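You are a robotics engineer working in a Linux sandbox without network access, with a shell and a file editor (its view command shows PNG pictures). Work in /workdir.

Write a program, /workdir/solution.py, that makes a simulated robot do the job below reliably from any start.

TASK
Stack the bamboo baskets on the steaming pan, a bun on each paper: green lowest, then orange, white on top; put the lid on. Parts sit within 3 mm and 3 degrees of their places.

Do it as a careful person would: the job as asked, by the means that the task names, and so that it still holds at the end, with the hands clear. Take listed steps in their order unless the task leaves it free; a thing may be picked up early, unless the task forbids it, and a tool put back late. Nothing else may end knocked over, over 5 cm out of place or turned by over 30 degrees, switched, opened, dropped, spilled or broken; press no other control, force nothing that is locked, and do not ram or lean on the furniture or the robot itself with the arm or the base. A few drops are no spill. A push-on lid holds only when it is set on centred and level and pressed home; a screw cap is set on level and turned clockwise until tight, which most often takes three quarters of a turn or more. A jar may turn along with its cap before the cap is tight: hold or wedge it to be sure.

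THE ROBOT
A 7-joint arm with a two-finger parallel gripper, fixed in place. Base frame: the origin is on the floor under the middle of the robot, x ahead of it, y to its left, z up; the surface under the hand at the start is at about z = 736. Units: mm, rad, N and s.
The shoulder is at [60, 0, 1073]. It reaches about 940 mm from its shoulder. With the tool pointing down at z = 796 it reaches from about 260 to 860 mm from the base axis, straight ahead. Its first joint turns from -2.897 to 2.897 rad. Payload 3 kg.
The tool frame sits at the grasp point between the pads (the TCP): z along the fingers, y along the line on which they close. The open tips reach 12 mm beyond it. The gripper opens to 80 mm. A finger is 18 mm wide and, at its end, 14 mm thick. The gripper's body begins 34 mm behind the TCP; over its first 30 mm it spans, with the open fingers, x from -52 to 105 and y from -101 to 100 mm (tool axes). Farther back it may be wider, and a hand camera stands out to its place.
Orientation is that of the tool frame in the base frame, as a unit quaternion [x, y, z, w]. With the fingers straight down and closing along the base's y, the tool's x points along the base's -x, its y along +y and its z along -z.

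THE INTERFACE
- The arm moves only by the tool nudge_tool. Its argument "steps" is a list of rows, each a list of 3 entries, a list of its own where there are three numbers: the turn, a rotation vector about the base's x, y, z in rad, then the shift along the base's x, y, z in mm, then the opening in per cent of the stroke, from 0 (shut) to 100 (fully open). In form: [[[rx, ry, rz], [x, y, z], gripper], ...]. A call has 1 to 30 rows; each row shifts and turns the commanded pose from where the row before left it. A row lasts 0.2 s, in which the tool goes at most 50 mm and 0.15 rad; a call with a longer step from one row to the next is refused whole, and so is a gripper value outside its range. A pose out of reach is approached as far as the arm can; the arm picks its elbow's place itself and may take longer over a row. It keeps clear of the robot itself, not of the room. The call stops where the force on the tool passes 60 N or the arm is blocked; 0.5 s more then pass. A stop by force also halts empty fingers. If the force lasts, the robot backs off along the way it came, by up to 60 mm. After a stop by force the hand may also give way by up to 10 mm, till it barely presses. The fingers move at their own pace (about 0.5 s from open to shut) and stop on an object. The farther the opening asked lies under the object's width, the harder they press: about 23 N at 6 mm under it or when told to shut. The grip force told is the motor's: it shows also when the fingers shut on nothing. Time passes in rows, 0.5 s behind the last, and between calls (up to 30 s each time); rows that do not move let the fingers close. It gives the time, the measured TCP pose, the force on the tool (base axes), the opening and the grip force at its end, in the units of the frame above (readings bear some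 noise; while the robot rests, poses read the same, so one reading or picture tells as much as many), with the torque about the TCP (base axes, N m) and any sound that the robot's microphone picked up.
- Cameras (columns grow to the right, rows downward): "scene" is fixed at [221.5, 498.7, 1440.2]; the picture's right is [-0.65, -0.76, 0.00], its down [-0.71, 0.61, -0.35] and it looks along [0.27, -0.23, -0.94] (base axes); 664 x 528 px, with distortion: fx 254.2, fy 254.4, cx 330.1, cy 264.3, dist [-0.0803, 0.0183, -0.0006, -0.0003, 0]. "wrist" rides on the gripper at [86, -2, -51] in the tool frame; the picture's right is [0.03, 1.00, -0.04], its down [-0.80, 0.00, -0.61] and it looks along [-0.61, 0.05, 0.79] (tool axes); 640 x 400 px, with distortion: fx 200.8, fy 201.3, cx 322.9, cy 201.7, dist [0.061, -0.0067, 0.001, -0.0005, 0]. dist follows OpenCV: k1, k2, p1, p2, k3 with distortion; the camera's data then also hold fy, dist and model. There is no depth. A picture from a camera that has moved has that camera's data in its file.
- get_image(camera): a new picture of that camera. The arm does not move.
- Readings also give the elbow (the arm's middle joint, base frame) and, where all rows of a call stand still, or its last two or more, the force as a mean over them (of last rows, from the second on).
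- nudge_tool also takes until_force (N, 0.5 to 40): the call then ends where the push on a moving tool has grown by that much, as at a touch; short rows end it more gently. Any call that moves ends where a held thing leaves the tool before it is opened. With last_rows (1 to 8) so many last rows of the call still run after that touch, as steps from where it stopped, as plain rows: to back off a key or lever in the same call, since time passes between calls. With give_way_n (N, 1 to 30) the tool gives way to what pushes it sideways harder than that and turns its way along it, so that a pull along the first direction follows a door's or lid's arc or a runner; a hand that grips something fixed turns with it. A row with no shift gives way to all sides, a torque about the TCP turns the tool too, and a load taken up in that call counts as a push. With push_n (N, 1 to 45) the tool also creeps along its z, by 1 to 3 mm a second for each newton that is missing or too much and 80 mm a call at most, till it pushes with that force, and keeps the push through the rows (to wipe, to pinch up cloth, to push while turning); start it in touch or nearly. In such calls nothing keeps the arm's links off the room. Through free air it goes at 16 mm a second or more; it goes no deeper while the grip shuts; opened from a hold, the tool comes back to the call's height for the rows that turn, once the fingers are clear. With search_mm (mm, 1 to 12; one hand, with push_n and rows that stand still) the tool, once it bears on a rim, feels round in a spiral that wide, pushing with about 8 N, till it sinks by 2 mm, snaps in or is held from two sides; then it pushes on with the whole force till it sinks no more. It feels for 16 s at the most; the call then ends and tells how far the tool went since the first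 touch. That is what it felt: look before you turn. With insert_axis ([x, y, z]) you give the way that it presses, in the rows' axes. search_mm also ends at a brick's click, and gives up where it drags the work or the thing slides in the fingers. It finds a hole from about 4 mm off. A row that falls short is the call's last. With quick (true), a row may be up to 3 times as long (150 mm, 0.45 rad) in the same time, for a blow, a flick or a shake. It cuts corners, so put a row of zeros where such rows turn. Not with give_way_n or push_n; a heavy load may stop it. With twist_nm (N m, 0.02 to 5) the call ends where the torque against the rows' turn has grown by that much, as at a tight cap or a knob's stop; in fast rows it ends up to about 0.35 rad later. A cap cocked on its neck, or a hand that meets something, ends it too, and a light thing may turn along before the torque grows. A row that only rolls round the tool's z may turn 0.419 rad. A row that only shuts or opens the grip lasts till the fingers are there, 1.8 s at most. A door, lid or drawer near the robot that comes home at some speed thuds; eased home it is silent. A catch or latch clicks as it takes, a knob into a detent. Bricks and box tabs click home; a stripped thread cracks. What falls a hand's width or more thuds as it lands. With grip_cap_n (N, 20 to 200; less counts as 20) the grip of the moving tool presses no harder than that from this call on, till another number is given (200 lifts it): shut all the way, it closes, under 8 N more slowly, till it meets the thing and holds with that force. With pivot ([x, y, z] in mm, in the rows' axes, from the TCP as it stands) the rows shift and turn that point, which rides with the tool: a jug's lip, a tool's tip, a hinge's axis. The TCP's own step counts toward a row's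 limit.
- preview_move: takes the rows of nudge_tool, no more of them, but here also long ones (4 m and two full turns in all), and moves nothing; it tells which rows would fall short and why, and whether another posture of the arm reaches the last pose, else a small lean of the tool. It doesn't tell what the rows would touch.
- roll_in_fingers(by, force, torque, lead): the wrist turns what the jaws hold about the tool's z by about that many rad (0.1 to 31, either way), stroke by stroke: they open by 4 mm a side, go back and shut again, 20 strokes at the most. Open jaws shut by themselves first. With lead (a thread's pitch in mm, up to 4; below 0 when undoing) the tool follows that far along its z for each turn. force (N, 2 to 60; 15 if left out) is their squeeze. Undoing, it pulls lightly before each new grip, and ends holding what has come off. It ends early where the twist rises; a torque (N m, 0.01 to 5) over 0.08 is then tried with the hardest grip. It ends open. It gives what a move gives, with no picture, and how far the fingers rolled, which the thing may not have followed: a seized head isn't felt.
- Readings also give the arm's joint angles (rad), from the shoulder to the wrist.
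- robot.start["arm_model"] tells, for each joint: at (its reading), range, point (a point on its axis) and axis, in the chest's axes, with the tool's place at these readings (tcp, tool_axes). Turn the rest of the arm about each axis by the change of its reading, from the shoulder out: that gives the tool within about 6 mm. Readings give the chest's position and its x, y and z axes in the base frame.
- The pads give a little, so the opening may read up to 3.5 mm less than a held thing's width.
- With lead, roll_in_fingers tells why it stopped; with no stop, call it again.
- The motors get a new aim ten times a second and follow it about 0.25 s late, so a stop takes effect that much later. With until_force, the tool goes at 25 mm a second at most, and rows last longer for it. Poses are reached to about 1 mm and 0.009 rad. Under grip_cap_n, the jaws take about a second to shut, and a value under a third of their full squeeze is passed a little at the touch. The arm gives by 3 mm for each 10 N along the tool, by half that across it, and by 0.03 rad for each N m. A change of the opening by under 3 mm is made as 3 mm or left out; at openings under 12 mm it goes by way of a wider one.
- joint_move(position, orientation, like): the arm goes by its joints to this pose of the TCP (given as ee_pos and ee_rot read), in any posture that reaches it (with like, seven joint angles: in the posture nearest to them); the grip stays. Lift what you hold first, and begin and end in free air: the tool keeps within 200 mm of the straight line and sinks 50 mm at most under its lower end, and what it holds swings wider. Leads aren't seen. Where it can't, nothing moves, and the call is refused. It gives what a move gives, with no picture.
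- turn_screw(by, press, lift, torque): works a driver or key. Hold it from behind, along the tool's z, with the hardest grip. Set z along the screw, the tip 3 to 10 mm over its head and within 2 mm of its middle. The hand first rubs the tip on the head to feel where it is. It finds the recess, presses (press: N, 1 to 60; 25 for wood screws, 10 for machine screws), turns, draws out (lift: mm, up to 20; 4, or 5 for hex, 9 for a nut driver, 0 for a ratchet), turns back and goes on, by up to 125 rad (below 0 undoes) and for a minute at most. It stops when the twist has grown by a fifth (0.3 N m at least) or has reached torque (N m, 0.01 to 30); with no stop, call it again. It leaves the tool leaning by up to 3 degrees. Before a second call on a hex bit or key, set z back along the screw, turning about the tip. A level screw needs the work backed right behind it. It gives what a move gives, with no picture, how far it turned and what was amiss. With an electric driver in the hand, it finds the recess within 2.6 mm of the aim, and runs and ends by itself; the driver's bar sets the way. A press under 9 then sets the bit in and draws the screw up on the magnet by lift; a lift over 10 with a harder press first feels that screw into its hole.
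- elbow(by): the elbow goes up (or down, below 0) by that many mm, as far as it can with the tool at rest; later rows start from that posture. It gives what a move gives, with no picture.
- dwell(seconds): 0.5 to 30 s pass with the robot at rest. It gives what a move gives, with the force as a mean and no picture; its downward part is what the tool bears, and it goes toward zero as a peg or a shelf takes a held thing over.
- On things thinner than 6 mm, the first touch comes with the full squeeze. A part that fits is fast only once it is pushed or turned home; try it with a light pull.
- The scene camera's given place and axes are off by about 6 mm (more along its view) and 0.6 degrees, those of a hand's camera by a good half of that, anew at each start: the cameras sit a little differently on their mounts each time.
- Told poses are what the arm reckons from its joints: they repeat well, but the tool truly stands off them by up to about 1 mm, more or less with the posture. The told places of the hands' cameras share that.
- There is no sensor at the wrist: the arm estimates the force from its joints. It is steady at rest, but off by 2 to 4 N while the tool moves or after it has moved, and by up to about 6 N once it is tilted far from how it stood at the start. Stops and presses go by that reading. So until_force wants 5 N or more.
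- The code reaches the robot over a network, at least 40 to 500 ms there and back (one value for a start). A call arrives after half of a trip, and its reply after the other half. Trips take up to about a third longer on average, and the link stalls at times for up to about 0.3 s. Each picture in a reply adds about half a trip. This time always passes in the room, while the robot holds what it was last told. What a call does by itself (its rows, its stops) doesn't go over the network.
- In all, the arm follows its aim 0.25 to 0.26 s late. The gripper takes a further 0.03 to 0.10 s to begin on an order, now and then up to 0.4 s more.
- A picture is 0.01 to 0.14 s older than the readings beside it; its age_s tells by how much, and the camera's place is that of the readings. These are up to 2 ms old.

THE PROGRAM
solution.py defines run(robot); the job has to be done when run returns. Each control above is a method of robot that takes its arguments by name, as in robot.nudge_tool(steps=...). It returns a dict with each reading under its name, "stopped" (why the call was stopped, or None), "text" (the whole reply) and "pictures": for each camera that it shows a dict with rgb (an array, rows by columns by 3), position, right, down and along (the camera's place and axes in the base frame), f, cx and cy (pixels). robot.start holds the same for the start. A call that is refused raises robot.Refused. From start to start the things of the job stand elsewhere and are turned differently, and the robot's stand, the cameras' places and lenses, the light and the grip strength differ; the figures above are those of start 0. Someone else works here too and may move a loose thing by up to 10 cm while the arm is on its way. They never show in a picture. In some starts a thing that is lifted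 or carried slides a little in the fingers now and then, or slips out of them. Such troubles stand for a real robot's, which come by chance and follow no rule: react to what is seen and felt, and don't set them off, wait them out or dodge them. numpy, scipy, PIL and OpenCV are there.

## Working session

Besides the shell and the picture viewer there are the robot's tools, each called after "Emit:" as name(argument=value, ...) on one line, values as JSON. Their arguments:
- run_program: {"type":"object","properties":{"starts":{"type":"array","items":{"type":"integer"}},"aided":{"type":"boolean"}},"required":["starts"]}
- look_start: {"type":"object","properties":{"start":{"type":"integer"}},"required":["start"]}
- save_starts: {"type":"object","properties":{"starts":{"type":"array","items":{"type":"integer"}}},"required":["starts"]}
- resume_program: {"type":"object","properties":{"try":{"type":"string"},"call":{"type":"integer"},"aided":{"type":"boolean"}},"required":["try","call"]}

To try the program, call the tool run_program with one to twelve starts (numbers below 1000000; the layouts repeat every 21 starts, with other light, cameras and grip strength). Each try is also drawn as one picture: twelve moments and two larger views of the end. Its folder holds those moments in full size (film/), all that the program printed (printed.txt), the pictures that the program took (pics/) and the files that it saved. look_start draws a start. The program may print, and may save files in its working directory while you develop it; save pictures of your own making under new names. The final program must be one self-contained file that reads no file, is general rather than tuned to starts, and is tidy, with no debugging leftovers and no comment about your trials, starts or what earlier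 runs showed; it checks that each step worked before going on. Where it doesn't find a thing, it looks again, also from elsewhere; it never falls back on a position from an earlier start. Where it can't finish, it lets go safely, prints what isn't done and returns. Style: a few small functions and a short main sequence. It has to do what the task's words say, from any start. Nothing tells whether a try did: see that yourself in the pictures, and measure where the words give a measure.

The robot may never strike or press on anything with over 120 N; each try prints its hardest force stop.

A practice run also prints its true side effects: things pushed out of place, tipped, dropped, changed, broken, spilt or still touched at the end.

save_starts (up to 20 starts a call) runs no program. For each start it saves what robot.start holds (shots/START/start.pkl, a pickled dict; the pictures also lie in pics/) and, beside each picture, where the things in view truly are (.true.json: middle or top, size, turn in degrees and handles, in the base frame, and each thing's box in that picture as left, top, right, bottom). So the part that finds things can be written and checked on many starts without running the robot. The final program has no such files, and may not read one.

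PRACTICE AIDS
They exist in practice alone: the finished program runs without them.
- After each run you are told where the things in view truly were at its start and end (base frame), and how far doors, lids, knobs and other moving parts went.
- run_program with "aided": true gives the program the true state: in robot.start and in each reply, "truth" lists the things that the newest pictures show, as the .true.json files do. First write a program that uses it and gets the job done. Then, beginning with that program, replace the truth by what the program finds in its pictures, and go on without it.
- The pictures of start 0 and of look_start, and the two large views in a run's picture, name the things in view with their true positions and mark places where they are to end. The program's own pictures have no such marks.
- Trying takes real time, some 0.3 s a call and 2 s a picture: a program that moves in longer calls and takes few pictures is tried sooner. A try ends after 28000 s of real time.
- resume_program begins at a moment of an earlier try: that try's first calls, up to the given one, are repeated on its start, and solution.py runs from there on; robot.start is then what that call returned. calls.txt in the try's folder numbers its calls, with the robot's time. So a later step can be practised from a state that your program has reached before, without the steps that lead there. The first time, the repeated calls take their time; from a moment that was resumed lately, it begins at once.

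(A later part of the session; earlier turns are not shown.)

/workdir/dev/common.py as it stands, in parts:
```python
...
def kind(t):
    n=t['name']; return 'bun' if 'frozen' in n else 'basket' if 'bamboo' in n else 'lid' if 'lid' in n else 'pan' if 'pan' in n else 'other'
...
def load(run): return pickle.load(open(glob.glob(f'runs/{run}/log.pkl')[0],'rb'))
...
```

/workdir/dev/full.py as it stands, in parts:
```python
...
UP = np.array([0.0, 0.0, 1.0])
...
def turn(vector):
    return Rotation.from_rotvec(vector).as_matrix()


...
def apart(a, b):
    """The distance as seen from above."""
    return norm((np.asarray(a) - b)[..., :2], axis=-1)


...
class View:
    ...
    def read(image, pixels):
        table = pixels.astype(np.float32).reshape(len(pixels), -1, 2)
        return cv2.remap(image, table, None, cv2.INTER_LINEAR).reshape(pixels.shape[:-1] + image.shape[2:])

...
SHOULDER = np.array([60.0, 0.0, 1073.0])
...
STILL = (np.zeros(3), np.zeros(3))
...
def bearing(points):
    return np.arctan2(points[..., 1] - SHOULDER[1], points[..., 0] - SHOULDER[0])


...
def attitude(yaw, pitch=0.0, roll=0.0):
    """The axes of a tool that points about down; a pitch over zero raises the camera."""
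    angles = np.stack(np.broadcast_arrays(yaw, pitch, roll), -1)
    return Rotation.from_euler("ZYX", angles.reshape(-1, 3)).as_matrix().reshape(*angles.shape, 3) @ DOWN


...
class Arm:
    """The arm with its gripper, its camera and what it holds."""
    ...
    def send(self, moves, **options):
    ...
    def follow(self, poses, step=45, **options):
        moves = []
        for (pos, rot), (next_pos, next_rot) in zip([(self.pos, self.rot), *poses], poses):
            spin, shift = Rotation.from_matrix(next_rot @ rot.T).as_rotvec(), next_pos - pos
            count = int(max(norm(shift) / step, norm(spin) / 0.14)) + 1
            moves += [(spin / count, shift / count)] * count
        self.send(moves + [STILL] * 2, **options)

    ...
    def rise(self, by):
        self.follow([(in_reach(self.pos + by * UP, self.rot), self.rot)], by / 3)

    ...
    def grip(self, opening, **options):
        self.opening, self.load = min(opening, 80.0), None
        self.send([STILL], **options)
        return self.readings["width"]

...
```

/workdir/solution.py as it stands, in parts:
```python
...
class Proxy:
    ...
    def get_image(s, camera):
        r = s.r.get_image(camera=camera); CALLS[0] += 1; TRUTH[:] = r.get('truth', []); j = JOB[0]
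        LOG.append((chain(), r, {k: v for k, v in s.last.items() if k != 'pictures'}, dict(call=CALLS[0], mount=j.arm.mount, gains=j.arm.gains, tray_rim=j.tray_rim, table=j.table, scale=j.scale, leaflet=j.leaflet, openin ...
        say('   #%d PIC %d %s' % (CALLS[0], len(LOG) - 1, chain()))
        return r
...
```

View /workdir/dev/v1.png

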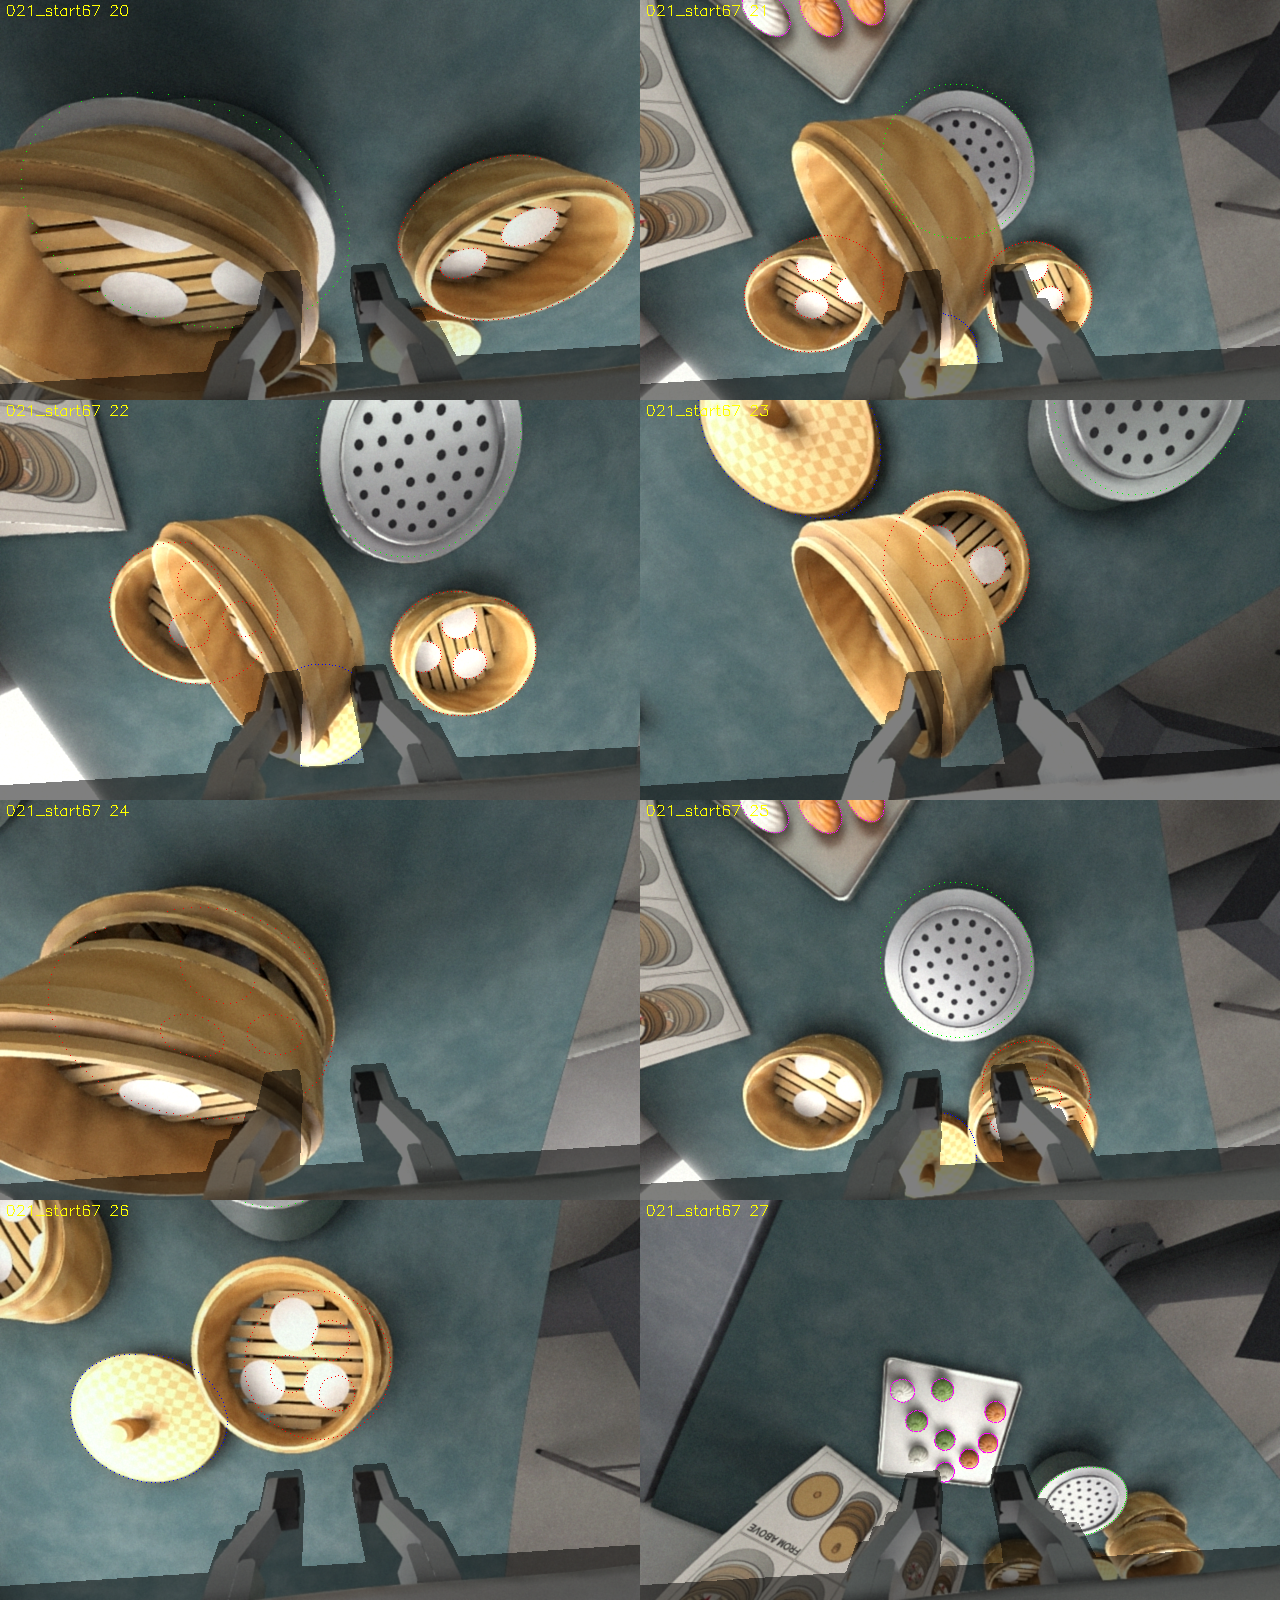

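```bash
cd /workdir && cat > dev/t31.py <<'E'
from common import *
import re
rows=[]
for d in sorted(sum((glob.glob(f'runs/{a}*') for a in sys.argv[1:]),[])):
    try: L=pickle.load(open(d+'/log.pkl','rb'))
    except Exception: continue
    lines=open(d+'/trace.txt').read().split('\n'); pic=None; cur=None
    for i,l in enumerate(lines):
        m=re.search(r'PIC (\d+) (\S+)',l)
        if m:
            pic=L[int(m[1])]
            if cur is not None and 'aim_at_seat' in m[2] and 'ang' not in cur and 'truth' in pic[1]:
                p=np.array(pic[2]['ee_pos']); B=[x for x in pic[1]['truth'] if kind(x)=='basket']
                if B:
                    b=min(B,key=lambda x:norm(p-x['centre'])); R=Rotation.from_quat(pic[2]['ee_rot']).as_matrix()
                    dd=p-b['centre']; cur['ang']=(np.degrees(np.arctan2(dd[1],dd[0]))-b['yaw'])%360
                    y=R[:,1]*np.sign(R[:,1]@dd); cur['yang']=(np.degrees(np.arctan2(y[1],y[0]))-b['yaw'])%360; cur['side']=np.sign(R[:,1]@dd); cur['scale']=pic[3]['scale']; cur['pitch']=np.arccos(-R[2,2])
            if cur is not None and 'let_go' in m[2] and 'ang' in cur:
                p=np.array(pic[2]['ee_pos']); B=[x for x in pic[1]['truth'] if kind(x)=='basket']; b=min(B,key=lambda x:norm(p-x['centre']))
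                cur['move']=apart(p,np.array(b['centre']))-70*cur['scale']; rows.append(cur); cur=None
        if l.startswith('hold') and ' basket ' in l and 'pick/grip' in lines[i-1]:
            g=re.search(r'miss \[(.*?)\] (\S+) F \[(.*?)\] w (\S+) (\S+)',lines[i-1])
            cur=dict(run=d[5:],miss=np.array(g[1].split(),float),rot=float(g[2]),w=float(g[4]),f=float(g[5]))
pickle.dump(rows,open('dev/grips.pkl','wb'))
for r in sorted(rows,key=lambda r:-r['move'])[:14]: print(r['run'],'move %.1f ang %.1f yang %.1f side %d scale %.3f w %.1f w/s %.2f f %.0f pitch %.2f rot %.3f'%(r['move'],r['ang'],r['yang'],r['side'],r['scale'],r['w'],r['w']/r['scale'],r['f'],r['pitch'],r['rot']),r['miss'])
print(len(rows))
A=np.array([[r['yang'],r['w']-10*r['scale'],r['ang']] for r in rows if r['pitch']<.05])
for n in range(8,50):
    print(n,'%.2f'%abs(np.mean((A[:,1]-A[:,1].mean())*np.exp(1j*n*np.radians(A[:,2])))/A[:,1].std()),end='; ')
print(A[:,1].mean(),A[:,1].std(),len(A))
E
PYTHONPATH=dev python3 dev/t31.py 017 018 019 020 021
```

```text
Traceback (most recent call last):
  File "/workdir/dev/t31.py", line 1, in <module>
    from common import *
  File "/workdir/dev/common.py", line 2, in <module>
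    from full import *
  File "/workdir/dev/full.py", line 11, in <module>
    import cv2
ModuleNotFoundError: No module named 'cv2'
```

```bash
cd /workdir && python3 dev/t31.py 017 018 019 020 021
```

```text
017_start47 move 10.1 ang 300.9 yang 300.7 side -1 scale 0.952 w 8.0 w/s 8.41 f 41 pitch 0.02 rot 0.013 [0.5 0.  0.2]
021_start67 move 10.0 ang 355.0 yang 355.2 side 1 scale 0.991 w 8.5 w/s 8.58 f 41 pitch 0.02 rot 0.014 [-0.1  0.4  1.3]
021_start65 move 10.0 ang 24.4 yang 24.7 side -1 scale 0.929 w 7.2 w/s 7.75 f 49 pitch 0.01 rot 0.008 [-0.1 -0.1  0.3]
021_start69 move 8.5 ang 231.1 yang 230.8 side 1 scale 1.049 w 9.4 w/s 8.96 f 43 pitch 0.00 rot 0.010 [0.3 0.1 0.5]
021_start64 move 2.9 ang 219.5 yang 220.2 side 1 scale 1.023 w 9.2 w/s 8.99 f 45 pitch 0.00 rot 0.005 [0.1 0.  0.3]
021_start64 move 2.8 ang 241.7 yang 243.3 side 1 scale 1.023 w 9.0 w/s 8.80 f 45 pitch 0.00 rot 0.010 [ 0.1 -0.3  0.1]
021_start71 move 2.0 ang 173.4 yang 171.7 side 1 scale 0.937 w 7.6 w/s 8.11 f 30 pitch 0.01 rot 0.003 [0. 0. 0.]
019_start25 move 1.7 ang 243.2 yang 243.4 side 1 scale 0.987 w 8.1 w/s 8.21 f 39 pitch nan rot 0.000 [-0.1  0.   0.1]
019_start25 move 1.6 ang 14.0 yang 14.3 side 1 scale 0.987 w 8.9 w/s 9.02 f 39 pitch 0.01 rot 0.008 [-0.1  0.3  0.5]
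018_start25 move 1.6 ang 332.2 yang 332.9 side 1 scale 0.984 w 8.1 w/s 8.23 f 39 pitch 0.30 rot 0.002 [0.2 0.  0.2]
020_start37 move 1.5 ang 55.2 yang 54.1 side 1 scale 1.004 w 9.2 w/s 9.16 f 38 pitch 0.30 rot 0.000 [0.  0.  0.1]
019_start33 move 1.3 ang 267.7 yang 267.8 side 1 scale 1.009 w 9.6 w/s 9.51 f 20 pitch 0.01 rot 0.011 [0.1 0.  0.1]
020_start38 move 1.3 ang 44.3 yang 45.1 side -1 scale 0.943 w 7.3 w/s 7.74 f 40 pitch 0.00 rot 0.003 [0.1 0.1 0. ]
018_start33 move 1.2 ang 218.1 yang 219.0 side 1 scale 1.008 w 9.3 w/s 9.22 f 20 pitch 0.01 rot 0.002 [0.  0.1 0.1]
88
8 0.03; 9 0.23; 10 0.12; 11 0.12; 12 0.15; 13 0.09; 14 0.07; 15 0.01; 16 0.05; 17 0.04; 18 0.20; 19 0.18; 20 0.64; 21 0.19; 22 0.06; 23 0.27; 24 0.23; 25 0.33; 26 0.06; 27 0.08; 28 0.09; 29 0.03; 30 0.02; 31 0.12; 32 0.13; 33 0.12; 34 0.07; 35 0.11; 36 0.19; 37 0.13; 38 0.07; 39 0.03; 40 0.22; 41 0.11; 42 0.01; 43 0.25; 44 0.17; 45 0.01; 46 0.18; 47 0.05; 48 0.08; 49 0.14; -1.3945247911482437 0.5332990490066405 70/workdir/dev/t31.py:17: RuntimeWarning: invalid value encountered in arccos
  y=R[:,1]*np.sign(R[:,1]@dd); cur['yang']=(np.degrees(np.arctan2(y[1],y[0]))-b['yaw'])%360; cur['side']=np.sign(R[:,1]@dd); cur['scale']=pic[3]['scale']; cur['pitch']=np.arccos(-R[2,2])
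```

```bash
cd /workdir && cat > dev/t32.py <<'E'
from common import *
L=load('021_start67')
for i in (18,19,20,21):
    print(i,L[i][0],[ (x['centre'],x['yaw'],x['tilt']) for x in L[i][2].get('truth',[]) if kind(x)=='basket'],[ (x['centre'],x['yaw'],x['tilt']) for x in L[i][1]['truth'] if kind(x)=='basket'])
print([x for x in L[20][1]['truth'] if kind(x)=='basket'][0])
rows=pickle.load(open('dev/grips.pkl','rb'))
A=np.array([[r['ang']%18,r['w']-10*r['scale']+(r['f']-40)*0.03,r['move']] for r in rows if r['pitch']<.05])
for k in range(0,18,2):
    s=(A[:,0]>=k)&(A[:,0]<k+2); print(k,np.sort(A[s,1]).round(1))
E
python3 dev/t32.py; cat dev/probe.py | head -40
```

```text
18 try_stacking/pick/confirm [([304.0, 580.0, 768.0], -34.0, 0), ([579.0, 713.0, 768.0], -11.0, 0), ([118.0, 786.0, 768.0], -125.0, 0)] [([304.0, 580.0, 768.0], -34.0, 0), ([579.0, 713.0, 768.0], -11.0, 0), ([118.0, 786.0, 768.0], -125.0, 0)]
19 try_stacking/aim_at_seat [([304.0, 580.0, 768.0], -34.0, 0), ([579.0, 713.0, 768.0], -11.0, 0), ([651.0, 414.0, 861.0], 165.0, 1)] [([304.0, 580.0, 768.0], -34.0, 0), ([579.0, 713.0, 768.0], -11.0, 0), ([651.0, 414.0, 861.0], 165.0, 1)]
20 try_stacking/put/set_down/let_go [([304.0, 580.0, 768.0], -34.0, 0), ([579.0, 713.0, 768.0], -11.0, 0), ([505.0, 467.0, 826.0], 166.0, 0)] [([304.0, 580.0, 768.0], -34.0, 0), ([579.0, 713.0, 768.0], -11.0, 0), ([505.0, 467.0, 826.0], 166.0, 0)]
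21 try_stacking/on_top/look [([304.0, 580.0, 768.0], -34.0, 0), ([579.0, 713.0, 768.0], -11.0, 0), ([516.0, 529.0, 900.0], -159.0, 46)] [([304.0, 580.0, 768.0], -34.0, 0), ([579.0, 713.0, 768.0], -11.0, 0), ([516.0, 529.0, 900.0], -159.0, 46)]
{'name': 'small bamboo basket', 'centre': [304.0, 580.0, 768.0], 'size': [149.0, 149.0, 50.0], 'yaw': -34.0, 'tilt': 0, 'foot_top_z': [743.0, 792.0]}
0 [-1.  -1.  -0.9 -0.9 -0.7]
2 [-1.6 -1.4 -1.4 -1.4 -1.2 -1.1 -1.  -1.  -0.9 -0.9 -0.9 -0.7]
4 [-1.8 -1.7 -1.1]
6 [-2.1 -1.8 -1.8 -1.7 -1.3 -1.1]
8 [-2.5 -2.4 -2.4 -2.3 -2.3 -2.2 -2.1 -1.8 -1.8 -1.4]
10 [-2.3 -2.3 -2.3 -2.3 -2.2 -2.2 -2.2 -2.1 -1.8 -1.7 -1.7 -1.3]
12 [-1.8 -1.6 -1.6 -1.6 -1.5 -1.5 -1.4 -1.4 -1.3]
14 [-1.6 -1.5 -1.3 -1.2 -1.1 -1.  -1.  -1.  -0.9]
16 [-1.1 -0.8 -0.8 -0.6]
import numpy as np, pickle, cv2
from scipy.spatial.transform import Rotation as Rot
DOWN=Rot.from_quat([0,1,0,0])
def ori(yaw,tilt=0):
    return Rot.from_euler('z',yaw)*Rot.from_euler('y',tilt)*DOWN
class Arm:
    def __init__(s,robot):
        s.r=robot; s.last=robot.start; s.g=100; s.log=[]
    def go(s,p,R,g=None,step=45,show=None,**k):
        if g is not None: s.g=g/.8
        d=np.array(p)-s.last['ee_pos']; w=(R*Rot.from_quat(s.last['ee_rot']).inv()).as_rotvec()
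        n=int(max(np.linalg.norm(d)/step,np.linalg.norm(w)/.14))+1
        rows=[[list(w/n),list(d/n),s.g]]*n
        for i in range(0,n,30):
            s.last=s.r.nudge_tool(steps=rows[i:i+30],**k)
        s.say(p,R)
    def say(s,p,R):
        l=s.last
        print(l['t'],l['ee_pos'],np.round(l['ee_pos']-np.array(p),1), np.round((Rot.from_quat(l['ee_rot'])*R.inv()).as_rotvec(),3),l['wrist_force'],l['width'],l['gripper_force'],l['stopped'])
    def grip(s,g,**k):
        p,R=s.last['ee_pos'],Rot.from_quat(s.last['ee_rot'])
        s.g=g/.8; s.last=s.r.nudge_tool(steps=[[[0,0,0],[0,0,0],s.g]],**k); s.say(p,R)
    def pic(s,name,near=None,kind='bamboo'):
        r=s.r.get_image(camera='wrist'); 
        s.log.append((name,r,s.last))
        T=[t for t in r['truth'] if kind in t['name']]
        if T:
            t=min(T,key=lambda t:np.linalg.norm(np.subtract(t['centre'],s.last['ee_pos'] if near is None else near))); print('   ',name,t['centre'],t['yaw'],t['tilt'],t['foot_top_z'])
def run(robot):
    a=Arm(robot); Z=np.array([0,0,1.]); s=.978; z0=735.6
    az=lambda c:np.arctan2(c[1],c[0]-60)
    u=lambda t:np.array([np.cos(t),np.sin(t),0])
    p=np.array([380,400,z0]); R=ori(az(p))
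    a.go(p+150*Z,R,30); a.go(p+25*Z,R); a.go(p+25*Z,R); a.go(p+25*Z,R); a.grip(30); a.grip(30)
    for h in (14,12,11,10,9,8): a.go(p+h*Z,R)
    a.go(p+150*Z,R)
    b=np.array([409.7,535.8,z0]); pan=np.array([523.6,387.8,z0+58*s]); t=az(b); R=ori(t+np.pi/2); g=b-70*s*u(t)+38*s*Z
    a.go(g+50*Z,R,30); a.go(g+30*Z,R); a.pic('hover'); a.go(g,R,until_force=8); a.grip(0); a.pic('closed'); a.go(g+100*Z,R); a.pic('lifted')
    t=az(pan); R=ori(t+np.pi/2); g=pan-70*s*u(t)+38*s*Z
    a.go(g+40*Z,R); a.pic('over')
```

```bash
cd /workdir && cat > dev/probe2.py <<'E'

import pickle
def run(robot):
    arm = Arm(robot); rng = np.random.default_rng(int(abs(np.sum(robot.start['pictures']['scene']['position'])) * 100)); rows = []
    B = lambda: [x for x in arm.readings['truth'] if 'bamboo' in x['name']]
    b = min(B(), key=lambda x: abs(apart(x['centre'], SHOULDER) - 520)); s = b['size'][0] / 150; table = b['foot_top_z'][0]
    now = lambda: min(B(), key=lambda x: apart(x['centre'], np.array(b['centre'])))
    c = np.array(b['centre']); base = bearing(c) + 0.3
    arm.opening = 29; arm.follow([(np.r_[c[:2], table + 200], attitude(base))])
    robot.get_image(camera='wrist'); arm.send([STILL])
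    for k in range(110):
        b = now(); c = np.array(b['centre']); force, depth = VARIANTS[k % len(VARIANTS)]
        if b['tilt'] or c[2] > table + 30: print('ASKEW', k, b); break
        rot = attitude(base + rng.uniform(-0.32, 0.32)); out = rot[:, 1]
        pos = np.r_[c[:2], table + depth * s] + 70 * s * out
        arm.follow([(np.r_[pos[:2], arm.pos[2]], rot), (pos, rot)], 20)
        w = arm.grip(0, grip_cap_n=force); stop = arm.readings['stopped']; f = arm.readings['gripper_force']
        arm.follow([(pos + 15 * UP, rot), (pos + 80 * UP, turn(0.3 * UP) @ rot), (pos + 15 * UP, rot), (pos + 5 * UP, rot), (pos, rot)])
        b = now(); d = arm.pos - b['centre']; ang = (np.degrees(np.arctan2(d[1], d[0])) - b['yaw']) % 360
        yang = (np.degrees(np.arctan2(arm.rot[1, 1], arm.rot[0, 1])) - b['yaw']) % 360
        arm.grip(w + 20)
        gap = lambda: apart(now()['centre'], arm.pos) - 70 * s
        r = dict(force=force, depth=depth, ang=ang, yang=yang, w=w, f=f, s=s, stop=bool(stop), move=gap(), tries=[])
        for n in range(8):
            if gap() < 4: break
            how = HOWS[rng.integers(len(HOWS))]; p, R = arm.pos, arm.rot
            if how == 'twist': arm.follow([(p, turn(a * UP) @ R) for a in (0.15, -0.15, 0.15, 0)])
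            if how == 'big': arm.follow([(p, turn(a * UP) @ R) for a in (0.4, -0.4, 0)])
            if how == 'roll': arm.follow([(p, turn(a * R[:, 0]) @ R) for a in (0.12, -0.12, 0)])
            if how == 'down': arm.follow([(p - 8 * UP, R)])
            arm.grip(w + 3); arm.grip(w + 20); r['tries'].append((how, round(gap(), 1)))
        if r['move'] > 2.5 or stop: print(k, {a: np.round(v, 1) if isinstance(v, float) else v for a, v in r.items()})
        rows.append(r)
    pickle.dump(rows, open('rows.pkl', 'wb'))
VARIANTS = [(40, 38), (20, 38), (40, 38), (40, 32), (40, 44)]
HOWS = ['twist', 'big', 'roll', 'down', 'none']
E
cat dev/full.py dev/probe2.py > solution.py
```

```text
(no output)
```

Emit:
run_program(starts=[47,65,67,69], aided=true)

```text
start 47: the program ran to its end; ended at 854 s after 443 calls; force stops 1, the hardest at 60 N; side effects: the hand isn't clear of steam basket0; picture: runs/022_start47/film.png
truly, at the start (base frame, mm): steaming pan middle [544.0, 393.0, 763.0], turned -15.0 degrees; small bamboo basket middle [288.0, 414.0, 756.0], turned 33.0 degrees; frozen green bun middle [686.0, 203.0, 751.0], turned 101.0 degrees; frozen green bun middle [697.0, 77.0, 751.0], turned -106.0 degrees; frozen green bun middle [635.0, 127.0, 751.0], turned -136.0 degrees; small bamboo basket middle [665.0, 606.0, 756.0], turned -148.0 degrees; frozen orange bun middle [591.0, 156.0, 751.0], turned -110.0 degrees; frozen orange bun middle [631.0, 198.0, 751.0], turned -162.0 degrees; frozen orange bun middle [715.0, 244.0, 751.0], turned 112.0 degrees; small bamboo basket middle [103.0, 592.0, 756.0], turned -35.0 degrees; frozen white bun middle [745.0, 206.0, 751.0], turned 102.0 degrees; frozen white bun middle [722.0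, 143.0, 751.0], turned 85.0 degrees; frozen white bun middle [673.0, 270.0, 751.0], turned -17.0 degrees; woven basket lid middle [345.0, 696.0, 758.0], turned -24.0 degrees
truly, at the end (base frame, mm): steaming pan middle [544.0, 393.0, 763.0], turned -15.0 degrees; small bamboo basket middle [291.0, 457.0, 756.0], turned 61.0 degrees; frozen green bun middle [686.0, 203.0, 751.0], turned 101.0 degrees; frozen green bun middle [697.0, 77.0, 751.0], turned -106.0 degrees; frozen green bun middle [635.0, 127.0, 751.0], turned -136.0 degrees; small bamboo basket middle [665.0, 606.0, 756.0], turned -148.0 degrees; frozen orange bun middle [591.0, 156.0, 751.0], turned -110.0 degrees; frozen orange bun middle [631.0, 198.0, 751.0], turned -162.0 degrees; frozen orange bun middle [715.0, 244.0, 751.0], turned 112.0 degrees; small bamboo basket middle [103.0, 592.0, 756.0], turned -35.0 degrees; frozen white bun middle [745.0, 206.0, 751.0], turned 102.0 degrees; frozen white bun middle [722.0, 143.0, 751.0], turned 85.0 degrees; frozen white bun middle [673.0, 270.0, 751.0], turned -17.0 degrees; woven basket lid middle [345.0, 696.0, 758.0], turned -24.0 degrees
5 {'force': 40, 'depth': 38, 'ang': np.float64(130.9), 'yang': np.float64(130.5), 'w': np.float64(8.6), 'f': np.float64(36.6), 's': np.float64(0.9), 'stop': False, 'move': np.float64(2.8), 'tries': []}
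52 {'force': 40, 'depth': 38, 'ang': np.float64(119.5), 'yang': np.float64(118.0), 'w': np.float64(7.7), 'f': np.float64(40.2), 's': np.float64(0.9), 'stop': True, 'move': np.float64(-0.1), 'tries': []}

start 65: the program ran to its end; ended at 901 s after 446 calls; force stops 0; side effects: the hand isn't clear of steam basket2; picture: runs/022_start65/film.png
truly, at the start (base frame, mm): steaming pan middle [448.0, 49.0, 772.0], turned -66.0 degrees; small bamboo basket middle [766.0, 192.0, 765.0], turned 109.0 degrees; frozen green bun middle [555.0, -238.0, 760.0], turned 95.0 degrees; frozen green bun middle [547.0, -149.0, 760.0], turned -125.0 degrees; frozen green bun middle [679.0, -191.0, 760.0], turned 18.0 degrees; small bamboo basket middle [701.0, 448.0, 765.0], turned -164.0 degrees; frozen orange bun middle [661.0, -138.0, 760.0], turned -53.0 degrees; frozen orange bun middle [603.0, -167.0, 760.0], turned 173.0 degrees; frozen orange bun middle [734.0, -287.0, 760.0], turned -148.0 degrees; small bamboo basket middle [391.0, 488.0, 765.0], turned -131.0 degrees; frozen white bun middle [611.0, -216.0, 760.0], turned 20.0 degrees; frozen white bun middle [650.0, -306.0, 760.0], turned -94.0 degrees; frozen white bun middle [590.0, -315.0, 760.0], turned 69.0 degrees; woven basket lid middle [414.0, 240.0, 768.0], turned 157.0 degrees
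truly, at the end (base frame, mm): steaming pan middle [448.0, 49.0, 772.0], turned -66.0 degrees; small bamboo basket middle [766.0, 192.0, 765.0], turned 109.0 degrees; frozen green bun middle [555.0, -238.0, 760.0], turned 95.0 degrees; frozen green bun middle [547.0, -149.0, 760.0], turned -125.0 degrees; frozen green bun middle [679.0, -191.0, 760.0], turned 18.0 degrees; small bamboo basket middle [701.0, 448.0, 765.0], turned -164.0 degrees; frozen orange bun middle [661.0, -138.0, 760.0], turned -53.0 degrees; frozen orange bun middle [603.0, -167.0, 760.0], turned 173.0 degrees; frozen orange bun middle [734.0, -287.0, 760.0], turned -148.0 degrees; small bamboo basket middle [437.0, 514.0, 765.0], turned -114.0 degrees; frozen white bun middle [611.0, -216.0, 760.0], turned 20.0 degrees; frozen white bun middle [650.0, -306.0, 760.0], turned -94.0 degrees; frozen white bun middle [590.0, -315.0, 760.0], turned 69.0 degrees; woven basket lid middle [414.0, 240.0, 768.0], turned 157.0 degrees; red piston grip middle [482.0, 707.0, 759.0], turned -79.0 degrees; blue piston ring middle [418.0, 776.0, 746.0]
15 {'force': 40, 'depth': 38, 'ang': np.float64(285.9), 'yang': np.float64(285.9), 'w': np.float64(8.4), 'f': np.float64(43.2), 's': np.float64(0.9), 'stop': False, 'move': np.float64(9.0), 'tries': [('big', np.float64(-0.5))]}
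21 {'force': 20, 'depth': 38, 'ang': np.float64(309.6), 'yang': np.float64(310.0), 'w': np.float64(8.4), 'f': np.float64(41.2), 's': np.float64(0.9), 'stop': False, 'move': np.float64(3.7), 'tries': []}
97 {'force': 40, 'depth': 38, 'ang': np.float64(275.3), 'yang': np.float64(276.8), 'w': np.float64(7.6), 'f': np.float64(46.1), 's': np.float64(0.9), 'stop': False, 'move': np.float64(3.3), 'tries': []}
100 {'force': 40, 'depth': 38, 'ang': np.float64(292.6), 'yang': np.float64(293.4), 'w': np.float64(8.0), 'f': np.float64(41.3), 's': np.float64(0.9), 'stop': False, 'move': np.float64(2.8), 'tries': []}

start 67: the program ran to its end; ended at 869 s after 457 calls; force stops 1, the hardest at 60 N; side effects: the hand isn't clear of steam basket0; picture: runs/022_start67/film.png
truly, at the start (base frame, mm): steaming pan middle [495.0, 469.0, 774.0], turned 165.0 degrees; small bamboo basket middle [304.0, 580.0, 768.0], turned -34.0 degrees; frozen green bun middle [792.0, 319.0, 762.0], turned -168.0 degrees; frozen green bun middle [746.0, 262.0, 762.0], turned -132.0 degrees; frozen green bun middle [743.0, 358.0, 762.0], turned 80.0 degrees; small bamboo basket middle [579.0, 713.0, 768.0], turned -11.0 degrees; frozen orange bun middle [698.0, 399.0, 762.0], turned -115.0 degrees; frozen orange bun middle [663.0, 365.0, 762.0], turned 162.0 degrees; frozen orange bun middle [654.0, 302.0, 762.0], turned 40.0 degrees; small bamboo basket middle [118.0, 786.0, 768.0], turned -125.0 degrees; frozen white bun middle [745.0, 429.0, 762.0], turned -168.0 degrees; frozen white bun middle [793.0, 390.0, 762.0], turned -67.0 degrees; frozen white bun middle [811.0, 263.0, 762.0], turned 73.0 degrees; woven basket lid middle [385.0, 763.0, 770.0], turned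 -56.0 degrees
truly, at the end (base frame, mm): steaming pan middle [495.0, 469.0, 774.0], turned 165.0 degrees; small bamboo basket middle [298.0, 674.0, 768.0], turned 14.0 degrees; frozen green bun middle [792.0, 319.0, 762.0], turned -168.0 degrees; frozen green bun middle [746.0, 262.0, 762.0], turned -132.0 degrees; frozen green bun middle [743.0, 358.0, 762.0], turned 80.0 degrees; small bamboo basket middle [579.0, 713.0, 768.0], turned -11.0 degrees; frozen orange bun middle [698.0, 399.0, 762.0], turned -115.0 degrees; frozen orange bun middle [663.0, 365.0, 762.0], turned 162.0 degrees; frozen orange bun middle [654.0, 302.0, 762.0], turned 40.0 degrees; small bamboo basket middle [118.0, 786.0, 768.0], turned -125.0 degrees; frozen white bun middle [745.0, 429.0, 762.0], turned -168.0 degrees; frozen white bun middle [793.0, 390.0, 762.0], turned -67.0 degrees; frozen white bun middle [811.0, 263.0, 762.0], turned 73.0 degrees; woven basket lid middle [401.0, 784.0, 770.0], turned -57.0 degrees; red piston grip middle [29.0, 932.0, 760.0], turned -38.0 degrees; blue piston ring middle [-64.0, 941.0, 746.0]
16 {'force': 20, 'depth': 38, 'ang': np.float64(206.8), 'yang': np.float64(206.7), 'w': np.float64(7.8), 'f': np.float64(32.4), 's': np.float64(1.0), 'stop': False, 'move': np.float64(9.9), 'tries': [('big', np.float64(0.0))]}
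30 {'force': 40, 'depth': 38, 'ang': np.float64(207.7), 'yang': np.float64(207.3), 'w': np.float64(7.5), 'f': np.float64(40.2), 's': np.float64(1.0), 'stop': False, 'move': np.float64(5.6), 'tries': [('big', np.float64(-0.4))]}
42 {'force': 40, 'depth': 38, 'ang': np.float64(178.3), 'yang': np.float64(178.2), 'w': np.float64(9.2), 'f': np.float64(40.1), 's': np.float64(1.0), 'stop': True, 'move': np.float64(0.4), 'tries': []}
45 {'force': 40, 'depth': 38, 'ang': np.float64(171.6), 'yang': np.float64(171.2), 'w': np.float64(7.8), 'f': np.float64(39.9), 's': np.float64(1.0), 'stop': False, 'move': np.float64(2.8), 'tries': []}
80 {'force': 40, 'depth': 38, 'ang': np.float64(155.2), 'yang': np.float64(153.6), 'w': np.float64(7.5), 'f': np.float64(40.2), 's': np.float64(1.0), 'stop': False, 'move': np.float64(10.1), 'tries': [('none', np.float64(9.8)), ('twist', np.float64(0.2))]}
105 {'force': 40, 'depth': 38, 'ang': np.float64(159.1), 'yang': np.float64(159.0), 'w': np.float64(8.8), 'f': np.float64(40.0), 's': np.float64(1.0), 'stop': False, 'move': np.float64(10.3), 'tries': [('big', np.float64(-1.2))]}

start 69: the program ran to its end; ended at 134 s after 79 calls; force stops 0; side effects: steam basket0 is still touched; picture: runs/022_start69/film.png
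truly, at the start (base frame, mm): steaming pan middle [376.0, 548.0, 768.0], turned -37.0 degrees; small bamboo basket middle [224.0, 663.0, 760.0], turned -21.0 degrees; frozen green bun middle [527.0, 495.0, 754.0], turned 12.0 degrees; frozen green bun middle [510.0, 365.0, 754.0], turned -25.0 degrees; frozen green bun middle [638.0, 323.0, 754.0], turned -1.0 degrees; small bamboo basket middle [257.0, 844.0, 760.0], turned -126.0 degrees; frozen orange bun middle [674.0, 458.0, 754.0], turned -31.0 degrees; frozen orange bun middle [520.0, 424.0, 754.0], turned -36.0 degrees; frozen orange bun middle [622.0, 472.0, 754.0], turned 88.0 degrees; small bamboo basket middle [420.0, 785.0, 760.0], turned 121.0 degrees; frozen white bun middle [574.0, 372.0, 754.0], turned 22.0 degrees; frozen white bun middle [588.0, 423.0, 754.0], turned -99.0 degrees; frozen white bun middle [642.0, 395.0, 754.0], turned -120.0 degrees; woven basket lid middle [26.0, 725.0, 763.0], turned -47.0 degrees
truly, at the end (base frame, mm): steaming pan middle [376.0, 548.0, 768.0], turned -37.0 degrees; small bamboo basket middle [-424.0, 595.0, 742.0], turned -41.0 degrees; frozen green bun middle [527.0, 495.0, 754.0], turned 12.0 degrees; frozen green bun middle [510.0, 365.0, 754.0], turned -25.0 degrees; frozen green bun middle [638.0, 323.0, 754.0], turned -1.0 degrees; small bamboo basket middle [257.0, 844.0, 760.0], turned -126.0 degrees; frozen orange bun middle [674.0, 458.0, 754.0], turned -31.0 degrees; frozen orange bun middle [520.0, 424.0, 754.0], turned -36.0 degrees; frozen orange bun middle [622.0, 472.0, 754.0], turned 88.0 degrees; small bamboo basket middle [420.0, 785.0, 760.0], turned 121.0 degrees; frozen white bun middle [574.0, 372.0, 754.0], turned 22.0 degrees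; frozen white bun middle [588.0, 423.0, 754.0], turned -99.0 degrees; frozen white bun middle [642.0, 395.0, 754.0], turned -120.0 degrees; woven basket lid middle [-50.0, 784.0, 763.0], turned -72.0 degrees; blue piston ring middle [-264.0, 929.0, 738.0]; piston middle [-332.0, 971.0, 785.0], turned -32.0 degrees
ASKEW 19 {'name': 'small bamboo basket', 'centre': [-424.0, 595.0, 742.0], 'size': [157.0, 157.0, 52.0], 'yaw': -41.0, 'tilt': 32, 'foot_top_z': [671.0, 812.0]}
```

```bash
cd /workdir && cat > dev/t33.py <<'E'
from common import *
R=[]
for d in sorted(sum((glob.glob(f'runs/{a}*') for a in sys.argv[1:]),[])):
    rows=pickle.load(open(d+'/rows.pkl','rb')); R+=rows
    if len(rows)<50:
        for r in rows: print(d,r['force'],r['depth'],'%.0f %.0f w %.1f f %.0f move %.1f'%(r['ang'],r['yang'],r['w'],r['f'],r['move']))
for v in sorted({(r['force'],r['depth']) for r in R}):
    S=[r for r in R if (r['force'],r['depth'])==v]; m=np.array([r['move'] for r in S]); w=np.array([r['w']-10*r['s'] for r in S])
    print(v,len(S),'cling',(m>4).sum(),'partial',((m>2.2)&(m<=4)).sum(),'stops',sum(r['stop'] for r in S),'move sd %.2f'%m[m<4].std(),'w %.2f+-%.2f'%(w.mean(),w.std()),'f %.0f'%np.mean([r['f'] for r in S]),'tilt',np.bincount([int(r.get('tilt',0)) for r in S]),[round(r['ang']%18,1) for r in S if r['move']>2.2])
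E
python3 dev/t33.py 022
```

```text
runs/022_start69 40 38 176 218 w 0.0 f 5 move -41.0
runs/022_start69 20 38 202 200 w 0.0 f 5 move -34.8
runs/022_start69 40 38 196 203 w 0.0 f 37 move -35.3
runs/022_start69 40 32 199 205 w 0.0 f 0 move -38.4
runs/022_start69 40 44 221 220 w 0.4 f 0 move -36.1
runs/022_start69 40 38 210 211 w 0.4 f 0 move -35.9
runs/022_start69 20 38 225 223 w 0.0 f 0 move -36.1
runs/022_start69 40 38 219 223 w 0.0 f 38 move -35.2
runs/022_start69 40 32 227 225 w 0.0 f 50 move -39.2
runs/022_start69 40 44 221 224 w 0.0 f 0 move -36.6
runs/022_start69 40 38 219 220 w 0.7 f 0 move -40.7
runs/022_start69 20 38 229 226 w 0.0 f 0 move -35.2
runs/022_start69 40 38 229 226 w 0.0 f 0 move -35.3
runs/022_start69 40 32 218 220 w 0.0 f 0 move -39.3
runs/022_start69 40 44 219 220 w 0.0 f 35 move -34.1
runs/022_start69 40 38 231 228 w 0.0 f 0 move -35.9
runs/022_start69 20 38 225 225 w 0.0 f 12 move -33.2
runs/022_start69 40 38 225 225 w 0.0 f 0 move -33.2
runs/022_start69 40 32 229 227 w 0.0 f 0 move -39.9
(20, 38) 70 cling 1 partial 1 stops 0 move sd 8.23 w -1.69+-2.23 f 28 tilt [70] [np.float64(3.6), np.float64(8.8)]
(40, 32) 70 cling 0 partial 0 stops 0 move sd 9.16 w -1.70+-2.21 f 39 tilt [70] []
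(40, 38) 140 cling 4 partial 4 stops 2 move sd 8.73 w -1.80+-2.17 f 39 tilt [140] [np.float64(4.9), np.float64(15.9), np.float64(5.3), np.float64(4.6), np.float64(9.7), np.float64(9.6), np.float64(11.2), np.float64(15.1)]
(40, 44) 69 cling 0 partial 0 stops 0 move sd 7.80 w -1.63+-1.93 f 39 tilt [69] []
```

```bash
cd /workdir && python3 - <<'E'
t=open('dev/probe2.py').read()
t=t.replace("VARIANTS = [(40, 38), (20, 38), (40, 38), (40, 32), (40, 44)]","VARIANTS = [(40, 32), (40, 43)]")
t=t.replace("pos = np.r_[c[:2], table + depth * s] + 70 * s * out","dz = rng.uniform(-1.5, 1.5); pos = np.r_[c[:2], table + depth * s + dz] + 70 * s * out")
t=t.replace("arm.follow([(pos + 15 * UP, rot), (pos + 80 * UP, turn(0.3 * UP) @ rot), (pos + 15 * UP, rot), (pos + 5 * UP, rot), (pos, rot)])",
"""if w < 4: arm.grip(29); arm.rise(60); continue
        arm.follow([(pos + 15 * UP, rot), (pos + 50 * UP, turn(0.13 * UP) @ rot)]); tilt = now()['tilt']
        arm.follow([(pos + 15 * UP, rot), (pos + 5 * UP, rot), (pos, rot)])""")
t=t.replace("r = dict(force","r = dict(tilt=tilt, dz=dz, force").replace("np.round(v, 1) if","round(float(v), 1) if").replace("round(gap(), 1)","round(float(gap()), 1)").replace("range(110)","range(100)")
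open('dev/probe2.py','w').write(t)
E
cat dev/full.py dev/probe2.py > solution.py
```

```text
(no output)
```

Emit:
run_program(starts=[64,65,66,67], aided=true)

```text
start 64: the program ran to its end; ended at 817 s after 500 calls; force stops 4, the hardest at 311 N; side effects: the hand isn't clear of steam basket0; picture: runs/023_start64/film.png
truly, at the start (base frame, mm): steaming pan middle [570.0, -69.0, 764.0], turned -79.0 degrees; small bamboo basket middle [556.0, 126.0, 757.0], turned -89.0 degrees; frozen green bun middle [577.0, -335.0, 751.0], turned 136.0 degrees; frozen green bun middle [636.0, -334.0, 751.0], turned 66.0 degrees; frozen green bun middle [723.0, -391.0, 751.0], turned -176.0 degrees; small bamboo basket middle [767.0, 39.0, 757.0], turned 108.0 degrees; frozen orange bun middle [575.0, -396.0, 751.0], turned 153.0 degrees; frozen orange bun middle [652.0, -269.0, 751.0], turned 117.0 degrees; frozen orange bun middle [728.0, -303.0, 751.0], turned -178.0 degrees; small bamboo basket middle [489.0, 324.0, 757.0], turned 96.0 degrees; frozen white bun middle [578.0, -278.0, 751.0], turned -74.0 degrees; frozen white bun middle [663.0, -407.0, 751.0], turned -130.0 degrees; frozen white bun middle [703.0, -237.0, 751.0], turned 36.0 degrees; woven basket lid middle [814.0, 243.0, 759.0], turned -94.0 degrees
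truly, at the end (base frame, mm): steaming pan middle [570.0, -69.0, 764.0], turned -79.0 degrees; small bamboo basket middle [558.0, 219.0, 757.0], turned -116.0 degrees; frozen green bun middle [577.0, -335.0, 751.0], turned 136.0 degrees; frozen green bun middle [636.0, -334.0, 751.0], turned 66.0 degrees; frozen green bun middle [723.0, -391.0, 751.0], turned -176.0 degrees; small bamboo basket middle [767.0, 39.0, 757.0], turned 108.0 degrees; frozen orange bun middle [652.0, -269.0, 751.0], turned 117.0 degrees; frozen orange bun middle [728.0, -303.0, 751.0], turned -178.0 degrees; small bamboo basket middle [463.0, 387.0, 757.0], turned 99.0 degrees; frozen white bun middle [578.0, -278.0, 751.0], turned -74.0 degrees; frozen white bun middle [663.0, -407.0, 751.0], turned -130.0 degrees; frozen white bun middle [703.0, -237.0, 751.0], turned 36.0 degrees; woven basket lid middle [814.0, 243.0, 759.0], turned -94.0 degrees; red piston grip middle [608.0, 575.0, 747.0], turned -88.0 degrees; blue piston ring middle [555.0, 654.0, 735.0]; brass portion sleeve middle [656.0, 647.0, 740.0], turned -88.0 degrees

start 65: the program ran to its end; ended at 847 s after 505 calls; force stops 0; side effects: the hand isn't clear of steam basket2; picture: runs/023_start65/film.png
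truly, at the start (base frame, mm): steaming pan middle [448.0, 49.0, 772.0], turned -66.0 degrees; small bamboo basket middle [766.0, 192.0, 765.0], turned 109.0 degrees; frozen green bun middle [555.0, -238.0, 760.0], turned 95.0 degrees; frozen green bun middle [547.0, -149.0, 760.0], turned -125.0 degrees; frozen green bun middle [679.0, -191.0, 760.0], turned 18.0 degrees; small bamboo basket middle [701.0, 448.0, 765.0], turned -164.0 degrees; frozen orange bun middle [661.0, -138.0, 760.0], turned -53.0 degrees; frozen orange bun middle [603.0, -167.0, 760.0], turned 173.0 degrees; frozen orange bun middle [734.0, -287.0, 760.0], turned -148.0 degrees; small bamboo basket middle [391.0, 488.0, 765.0], turned -131.0 degrees; frozen white bun middle [611.0, -216.0, 760.0], turned 20.0 degrees; frozen white bun middle [650.0, -306.0, 760.0], turned -94.0 degrees; frozen white bun middle [590.0, -315.0, 760.0], turned 69.0 degrees; woven basket lid middle [414.0, 240.0, 768.0], turned 157.0 degrees
truly, at the end (base frame, mm): steaming pan middle [448.0, 49.0, 772.0], turned -66.0 degrees; small bamboo basket middle [766.0, 192.0, 765.0], turned 109.0 degrees; frozen green bun middle [555.0, -238.0, 760.0], turned 95.0 degrees; frozen green bun middle [547.0, -149.0, 760.0], turned -125.0 degrees; frozen green bun middle [679.0, -191.0, 760.0], turned 18.0 degrees; small bamboo basket middle [701.0, 448.0, 765.0], turned -164.0 degrees; frozen orange bun middle [661.0, -138.0, 760.0], turned -53.0 degrees; frozen orange bun middle [603.0, -167.0, 760.0], turned 173.0 degrees; frozen orange bun middle [734.0, -287.0, 760.0], turned -148.0 degrees; small bamboo basket middle [438.0, 569.0, 765.0], turned -148.0 degrees; frozen white bun middle [611.0, -216.0, 760.0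], turned 20.0 degrees; frozen white bun middle [650.0, -306.0, 760.0], turned -94.0 degrees; frozen white bun middle [590.0, -315.0, 760.0], turned 69.0 degrees; woven basket lid middle [414.0, 240.0, 768.0], turned 157.0 degrees; red piston grip middle [482.0, 707.0, 759.0], turned -79.0 degrees; blue piston ring middle [418.0, 776.0, 746.0]
69 {'tilt': 0, 'dz': 1.1, 'force': 40, 'depth': 43, 'ang': 307.4, 'yang': 307.4, 'w': 8.4, 'f': 42.5, 's': 0.9, 'stop': False, 'move': 9.4, 'tries': [('big', -1.1)]}

start 66: the program ran to its end; ended at 854 s after 503 calls; force stops 0; side effects: the hand isn't clear of steam basket0; picture: runs/023_start66/film.png
truly, at the start (base frame, mm): steaming pan middle [598.0, 293.0, 781.0], turned -68.0 degrees; small bamboo basket middle [369.0, 440.0, 774.0], turned 46.0 degrees; frozen green bun middle [800.0, 129.0, 768.0], turned -64.0 degrees; frozen green bun middle [737.0, 192.0, 768.0], turned -114.0 degrees; frozen green bun middle [743.0, 88.0, 768.0], turned 174.0 degrees; small bamboo basket middle [274.0, 693.0, 774.0], turned -43.0 degrees; frozen orange bun middle [778.0, 45.0, 768.0], turned -152.0 degrees; frozen orange bun middle [876.0, 115.0, 768.0], turned -121.0 degrees; frozen orange bun middle [704.0, 145.0, 768.0], turned -60.0 degrees; small bamboo basket middle [731.0, 481.0, 774.0], turned -67.0 degrees; frozen white bun middle [844.0, 161.0, 768.0], turned 20.0 degrees; frozen white bun middle [845.0, 71.0, 768.0], turned -46.0 degrees; frozen white bun middle [812.0, 203.0, 768.0], turned 90.0 degrees; woven basket lid middle [582.0, 581.0, 777.0], turned -39.0 degrees
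truly, at the end (base frame, mm): steaming pan middle [598.0, 293.0, 781.0], turned -68.0 degrees; small bamboo basket middle [352.0, 499.0, 774.0], turned 60.0 degrees; frozen green bun middle [800.0, 129.0, 768.0], turned -64.0 degrees; frozen green bun middle [737.0, 192.0, 768.0], turned -114.0 degrees; frozen green bun middle [743.0, 88.0, 768.0], turned 174.0 degrees; small bamboo basket middle [274.0, 693.0, 774.0], turned -43.0 degrees; frozen orange bun middle [778.0, 45.0, 768.0], turned -152.0 degrees; frozen orange bun middle [876.0, 115.0, 768.0], turned -121.0 degrees; frozen orange bun middle [704.0, 145.0, 768.0], turned -60.0 degrees; small bamboo basket middle [731.0, 481.0, 774.0], turned -67.0 degrees; frozen white bun middle [844.0, 161.0, 768.0], turned 20.0 degrees; frozen white bun middle [845.0, 71.0, 768.0], turned -46.0 degrees; frozen white bun middle [812.0, 203.0, 768.0], turned 90.0 degrees; woven basket lid middle [582.0, 581.0, 777.0], turned -39.0 degrees; red piston grip middle [260.0, 859.0, 763.0], turned -55.0 degrees

start 67: the program ran to its end; ended at 799 s after 503 calls; force stops 0; side effects: the hand isn't clear of steam basket0; picture: runs/023_start67/film.png
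truly, at the start (base frame, mm): steaming pan middle [495.0, 469.0, 774.0], turned 165.0 degrees; small bamboo basket middle [304.0, 580.0, 768.0], turned -34.0 degrees; frozen green bun middle [792.0, 319.0, 762.0], turned -168.0 degrees; frozen green bun middle [746.0, 262.0, 762.0], turned -132.0 degrees; frozen green bun middle [743.0, 358.0, 762.0], turned 80.0 degrees; small bamboo basket middle [579.0, 713.0, 768.0], turned -11.0 degrees; frozen orange bun middle [698.0, 399.0, 762.0], turned -115.0 degrees; frozen orange bun middle [663.0, 365.0, 762.0], turned 162.0 degrees; frozen orange bun middle [654.0, 302.0, 762.0], turned 40.0 degrees; small bamboo basket middle [118.0, 786.0, 768.0], turned -125.0 degrees; frozen white bun middle [745.0, 429.0, 762.0], turned -168.0 degrees; frozen white bun middle [793.0, 390.0, 762.0], turned -67.0 degrees; frozen white bun middle [811.0, 263.0, 762.0], turned 73.0 degrees; woven basket lid middle [385.0, 763.0, 770.0], turned -56.0 degrees
truly, at the end (base frame, mm): steaming pan middle [495.0, 469.0, 774.0], turned 165.0 degrees; small bamboo basket middle [309.0, 629.0, 768.0], turned -28.0 degrees; frozen green bun middle [792.0, 319.0, 762.0], turned -168.0 degrees; frozen green bun middle [746.0, 262.0, 762.0], turned -132.0 degrees; frozen green bun middle [743.0, 358.0, 762.0], turned 80.0 degrees; small bamboo basket middle [579.0, 713.0, 768.0], turned -11.0 degrees; frozen orange bun middle [698.0, 399.0, 762.0], turned -115.0 degrees; frozen orange bun middle [663.0, 365.0, 762.0], turned 162.0 degrees; frozen orange bun middle [654.0, 302.0, 762.0], turned 40.0 degrees; small bamboo basket middle [118.0, 786.0, 768.0], turned -125.0 degrees; frozen white bun middle [745.0, 429.0, 762.0], turned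 -168.0 degrees; frozen white bun middle [793.0, 390.0, 762.0], turned -67.0 degrees; frozen white bun middle [811.0, 263.0, 762.0], turned 73.0 degrees; woven basket lid middle [385.0, 763.0, 770.0], turned -56.0 degrees; red piston grip middle [29.0, 932.0, 760.0], turned -38.0 degrees; blue piston ring middle [-64.0, 941.0, 746.0]
```

```bash
cd /workdir && python3 dev/t33.py 023
```

```text
(40, 32) 198 cling 0 partial 0 stops 0 move sd 4.21 w -1.26+-0.52 f 41 tilt [ 78 118   1   0   1] []
(40, 43) 198 cling 1 partial 0 stops 0 move sd 0.89 w -1.50+-0.54 f 42 tilt [136  61   0   1] [np.float64(1.4)]
```

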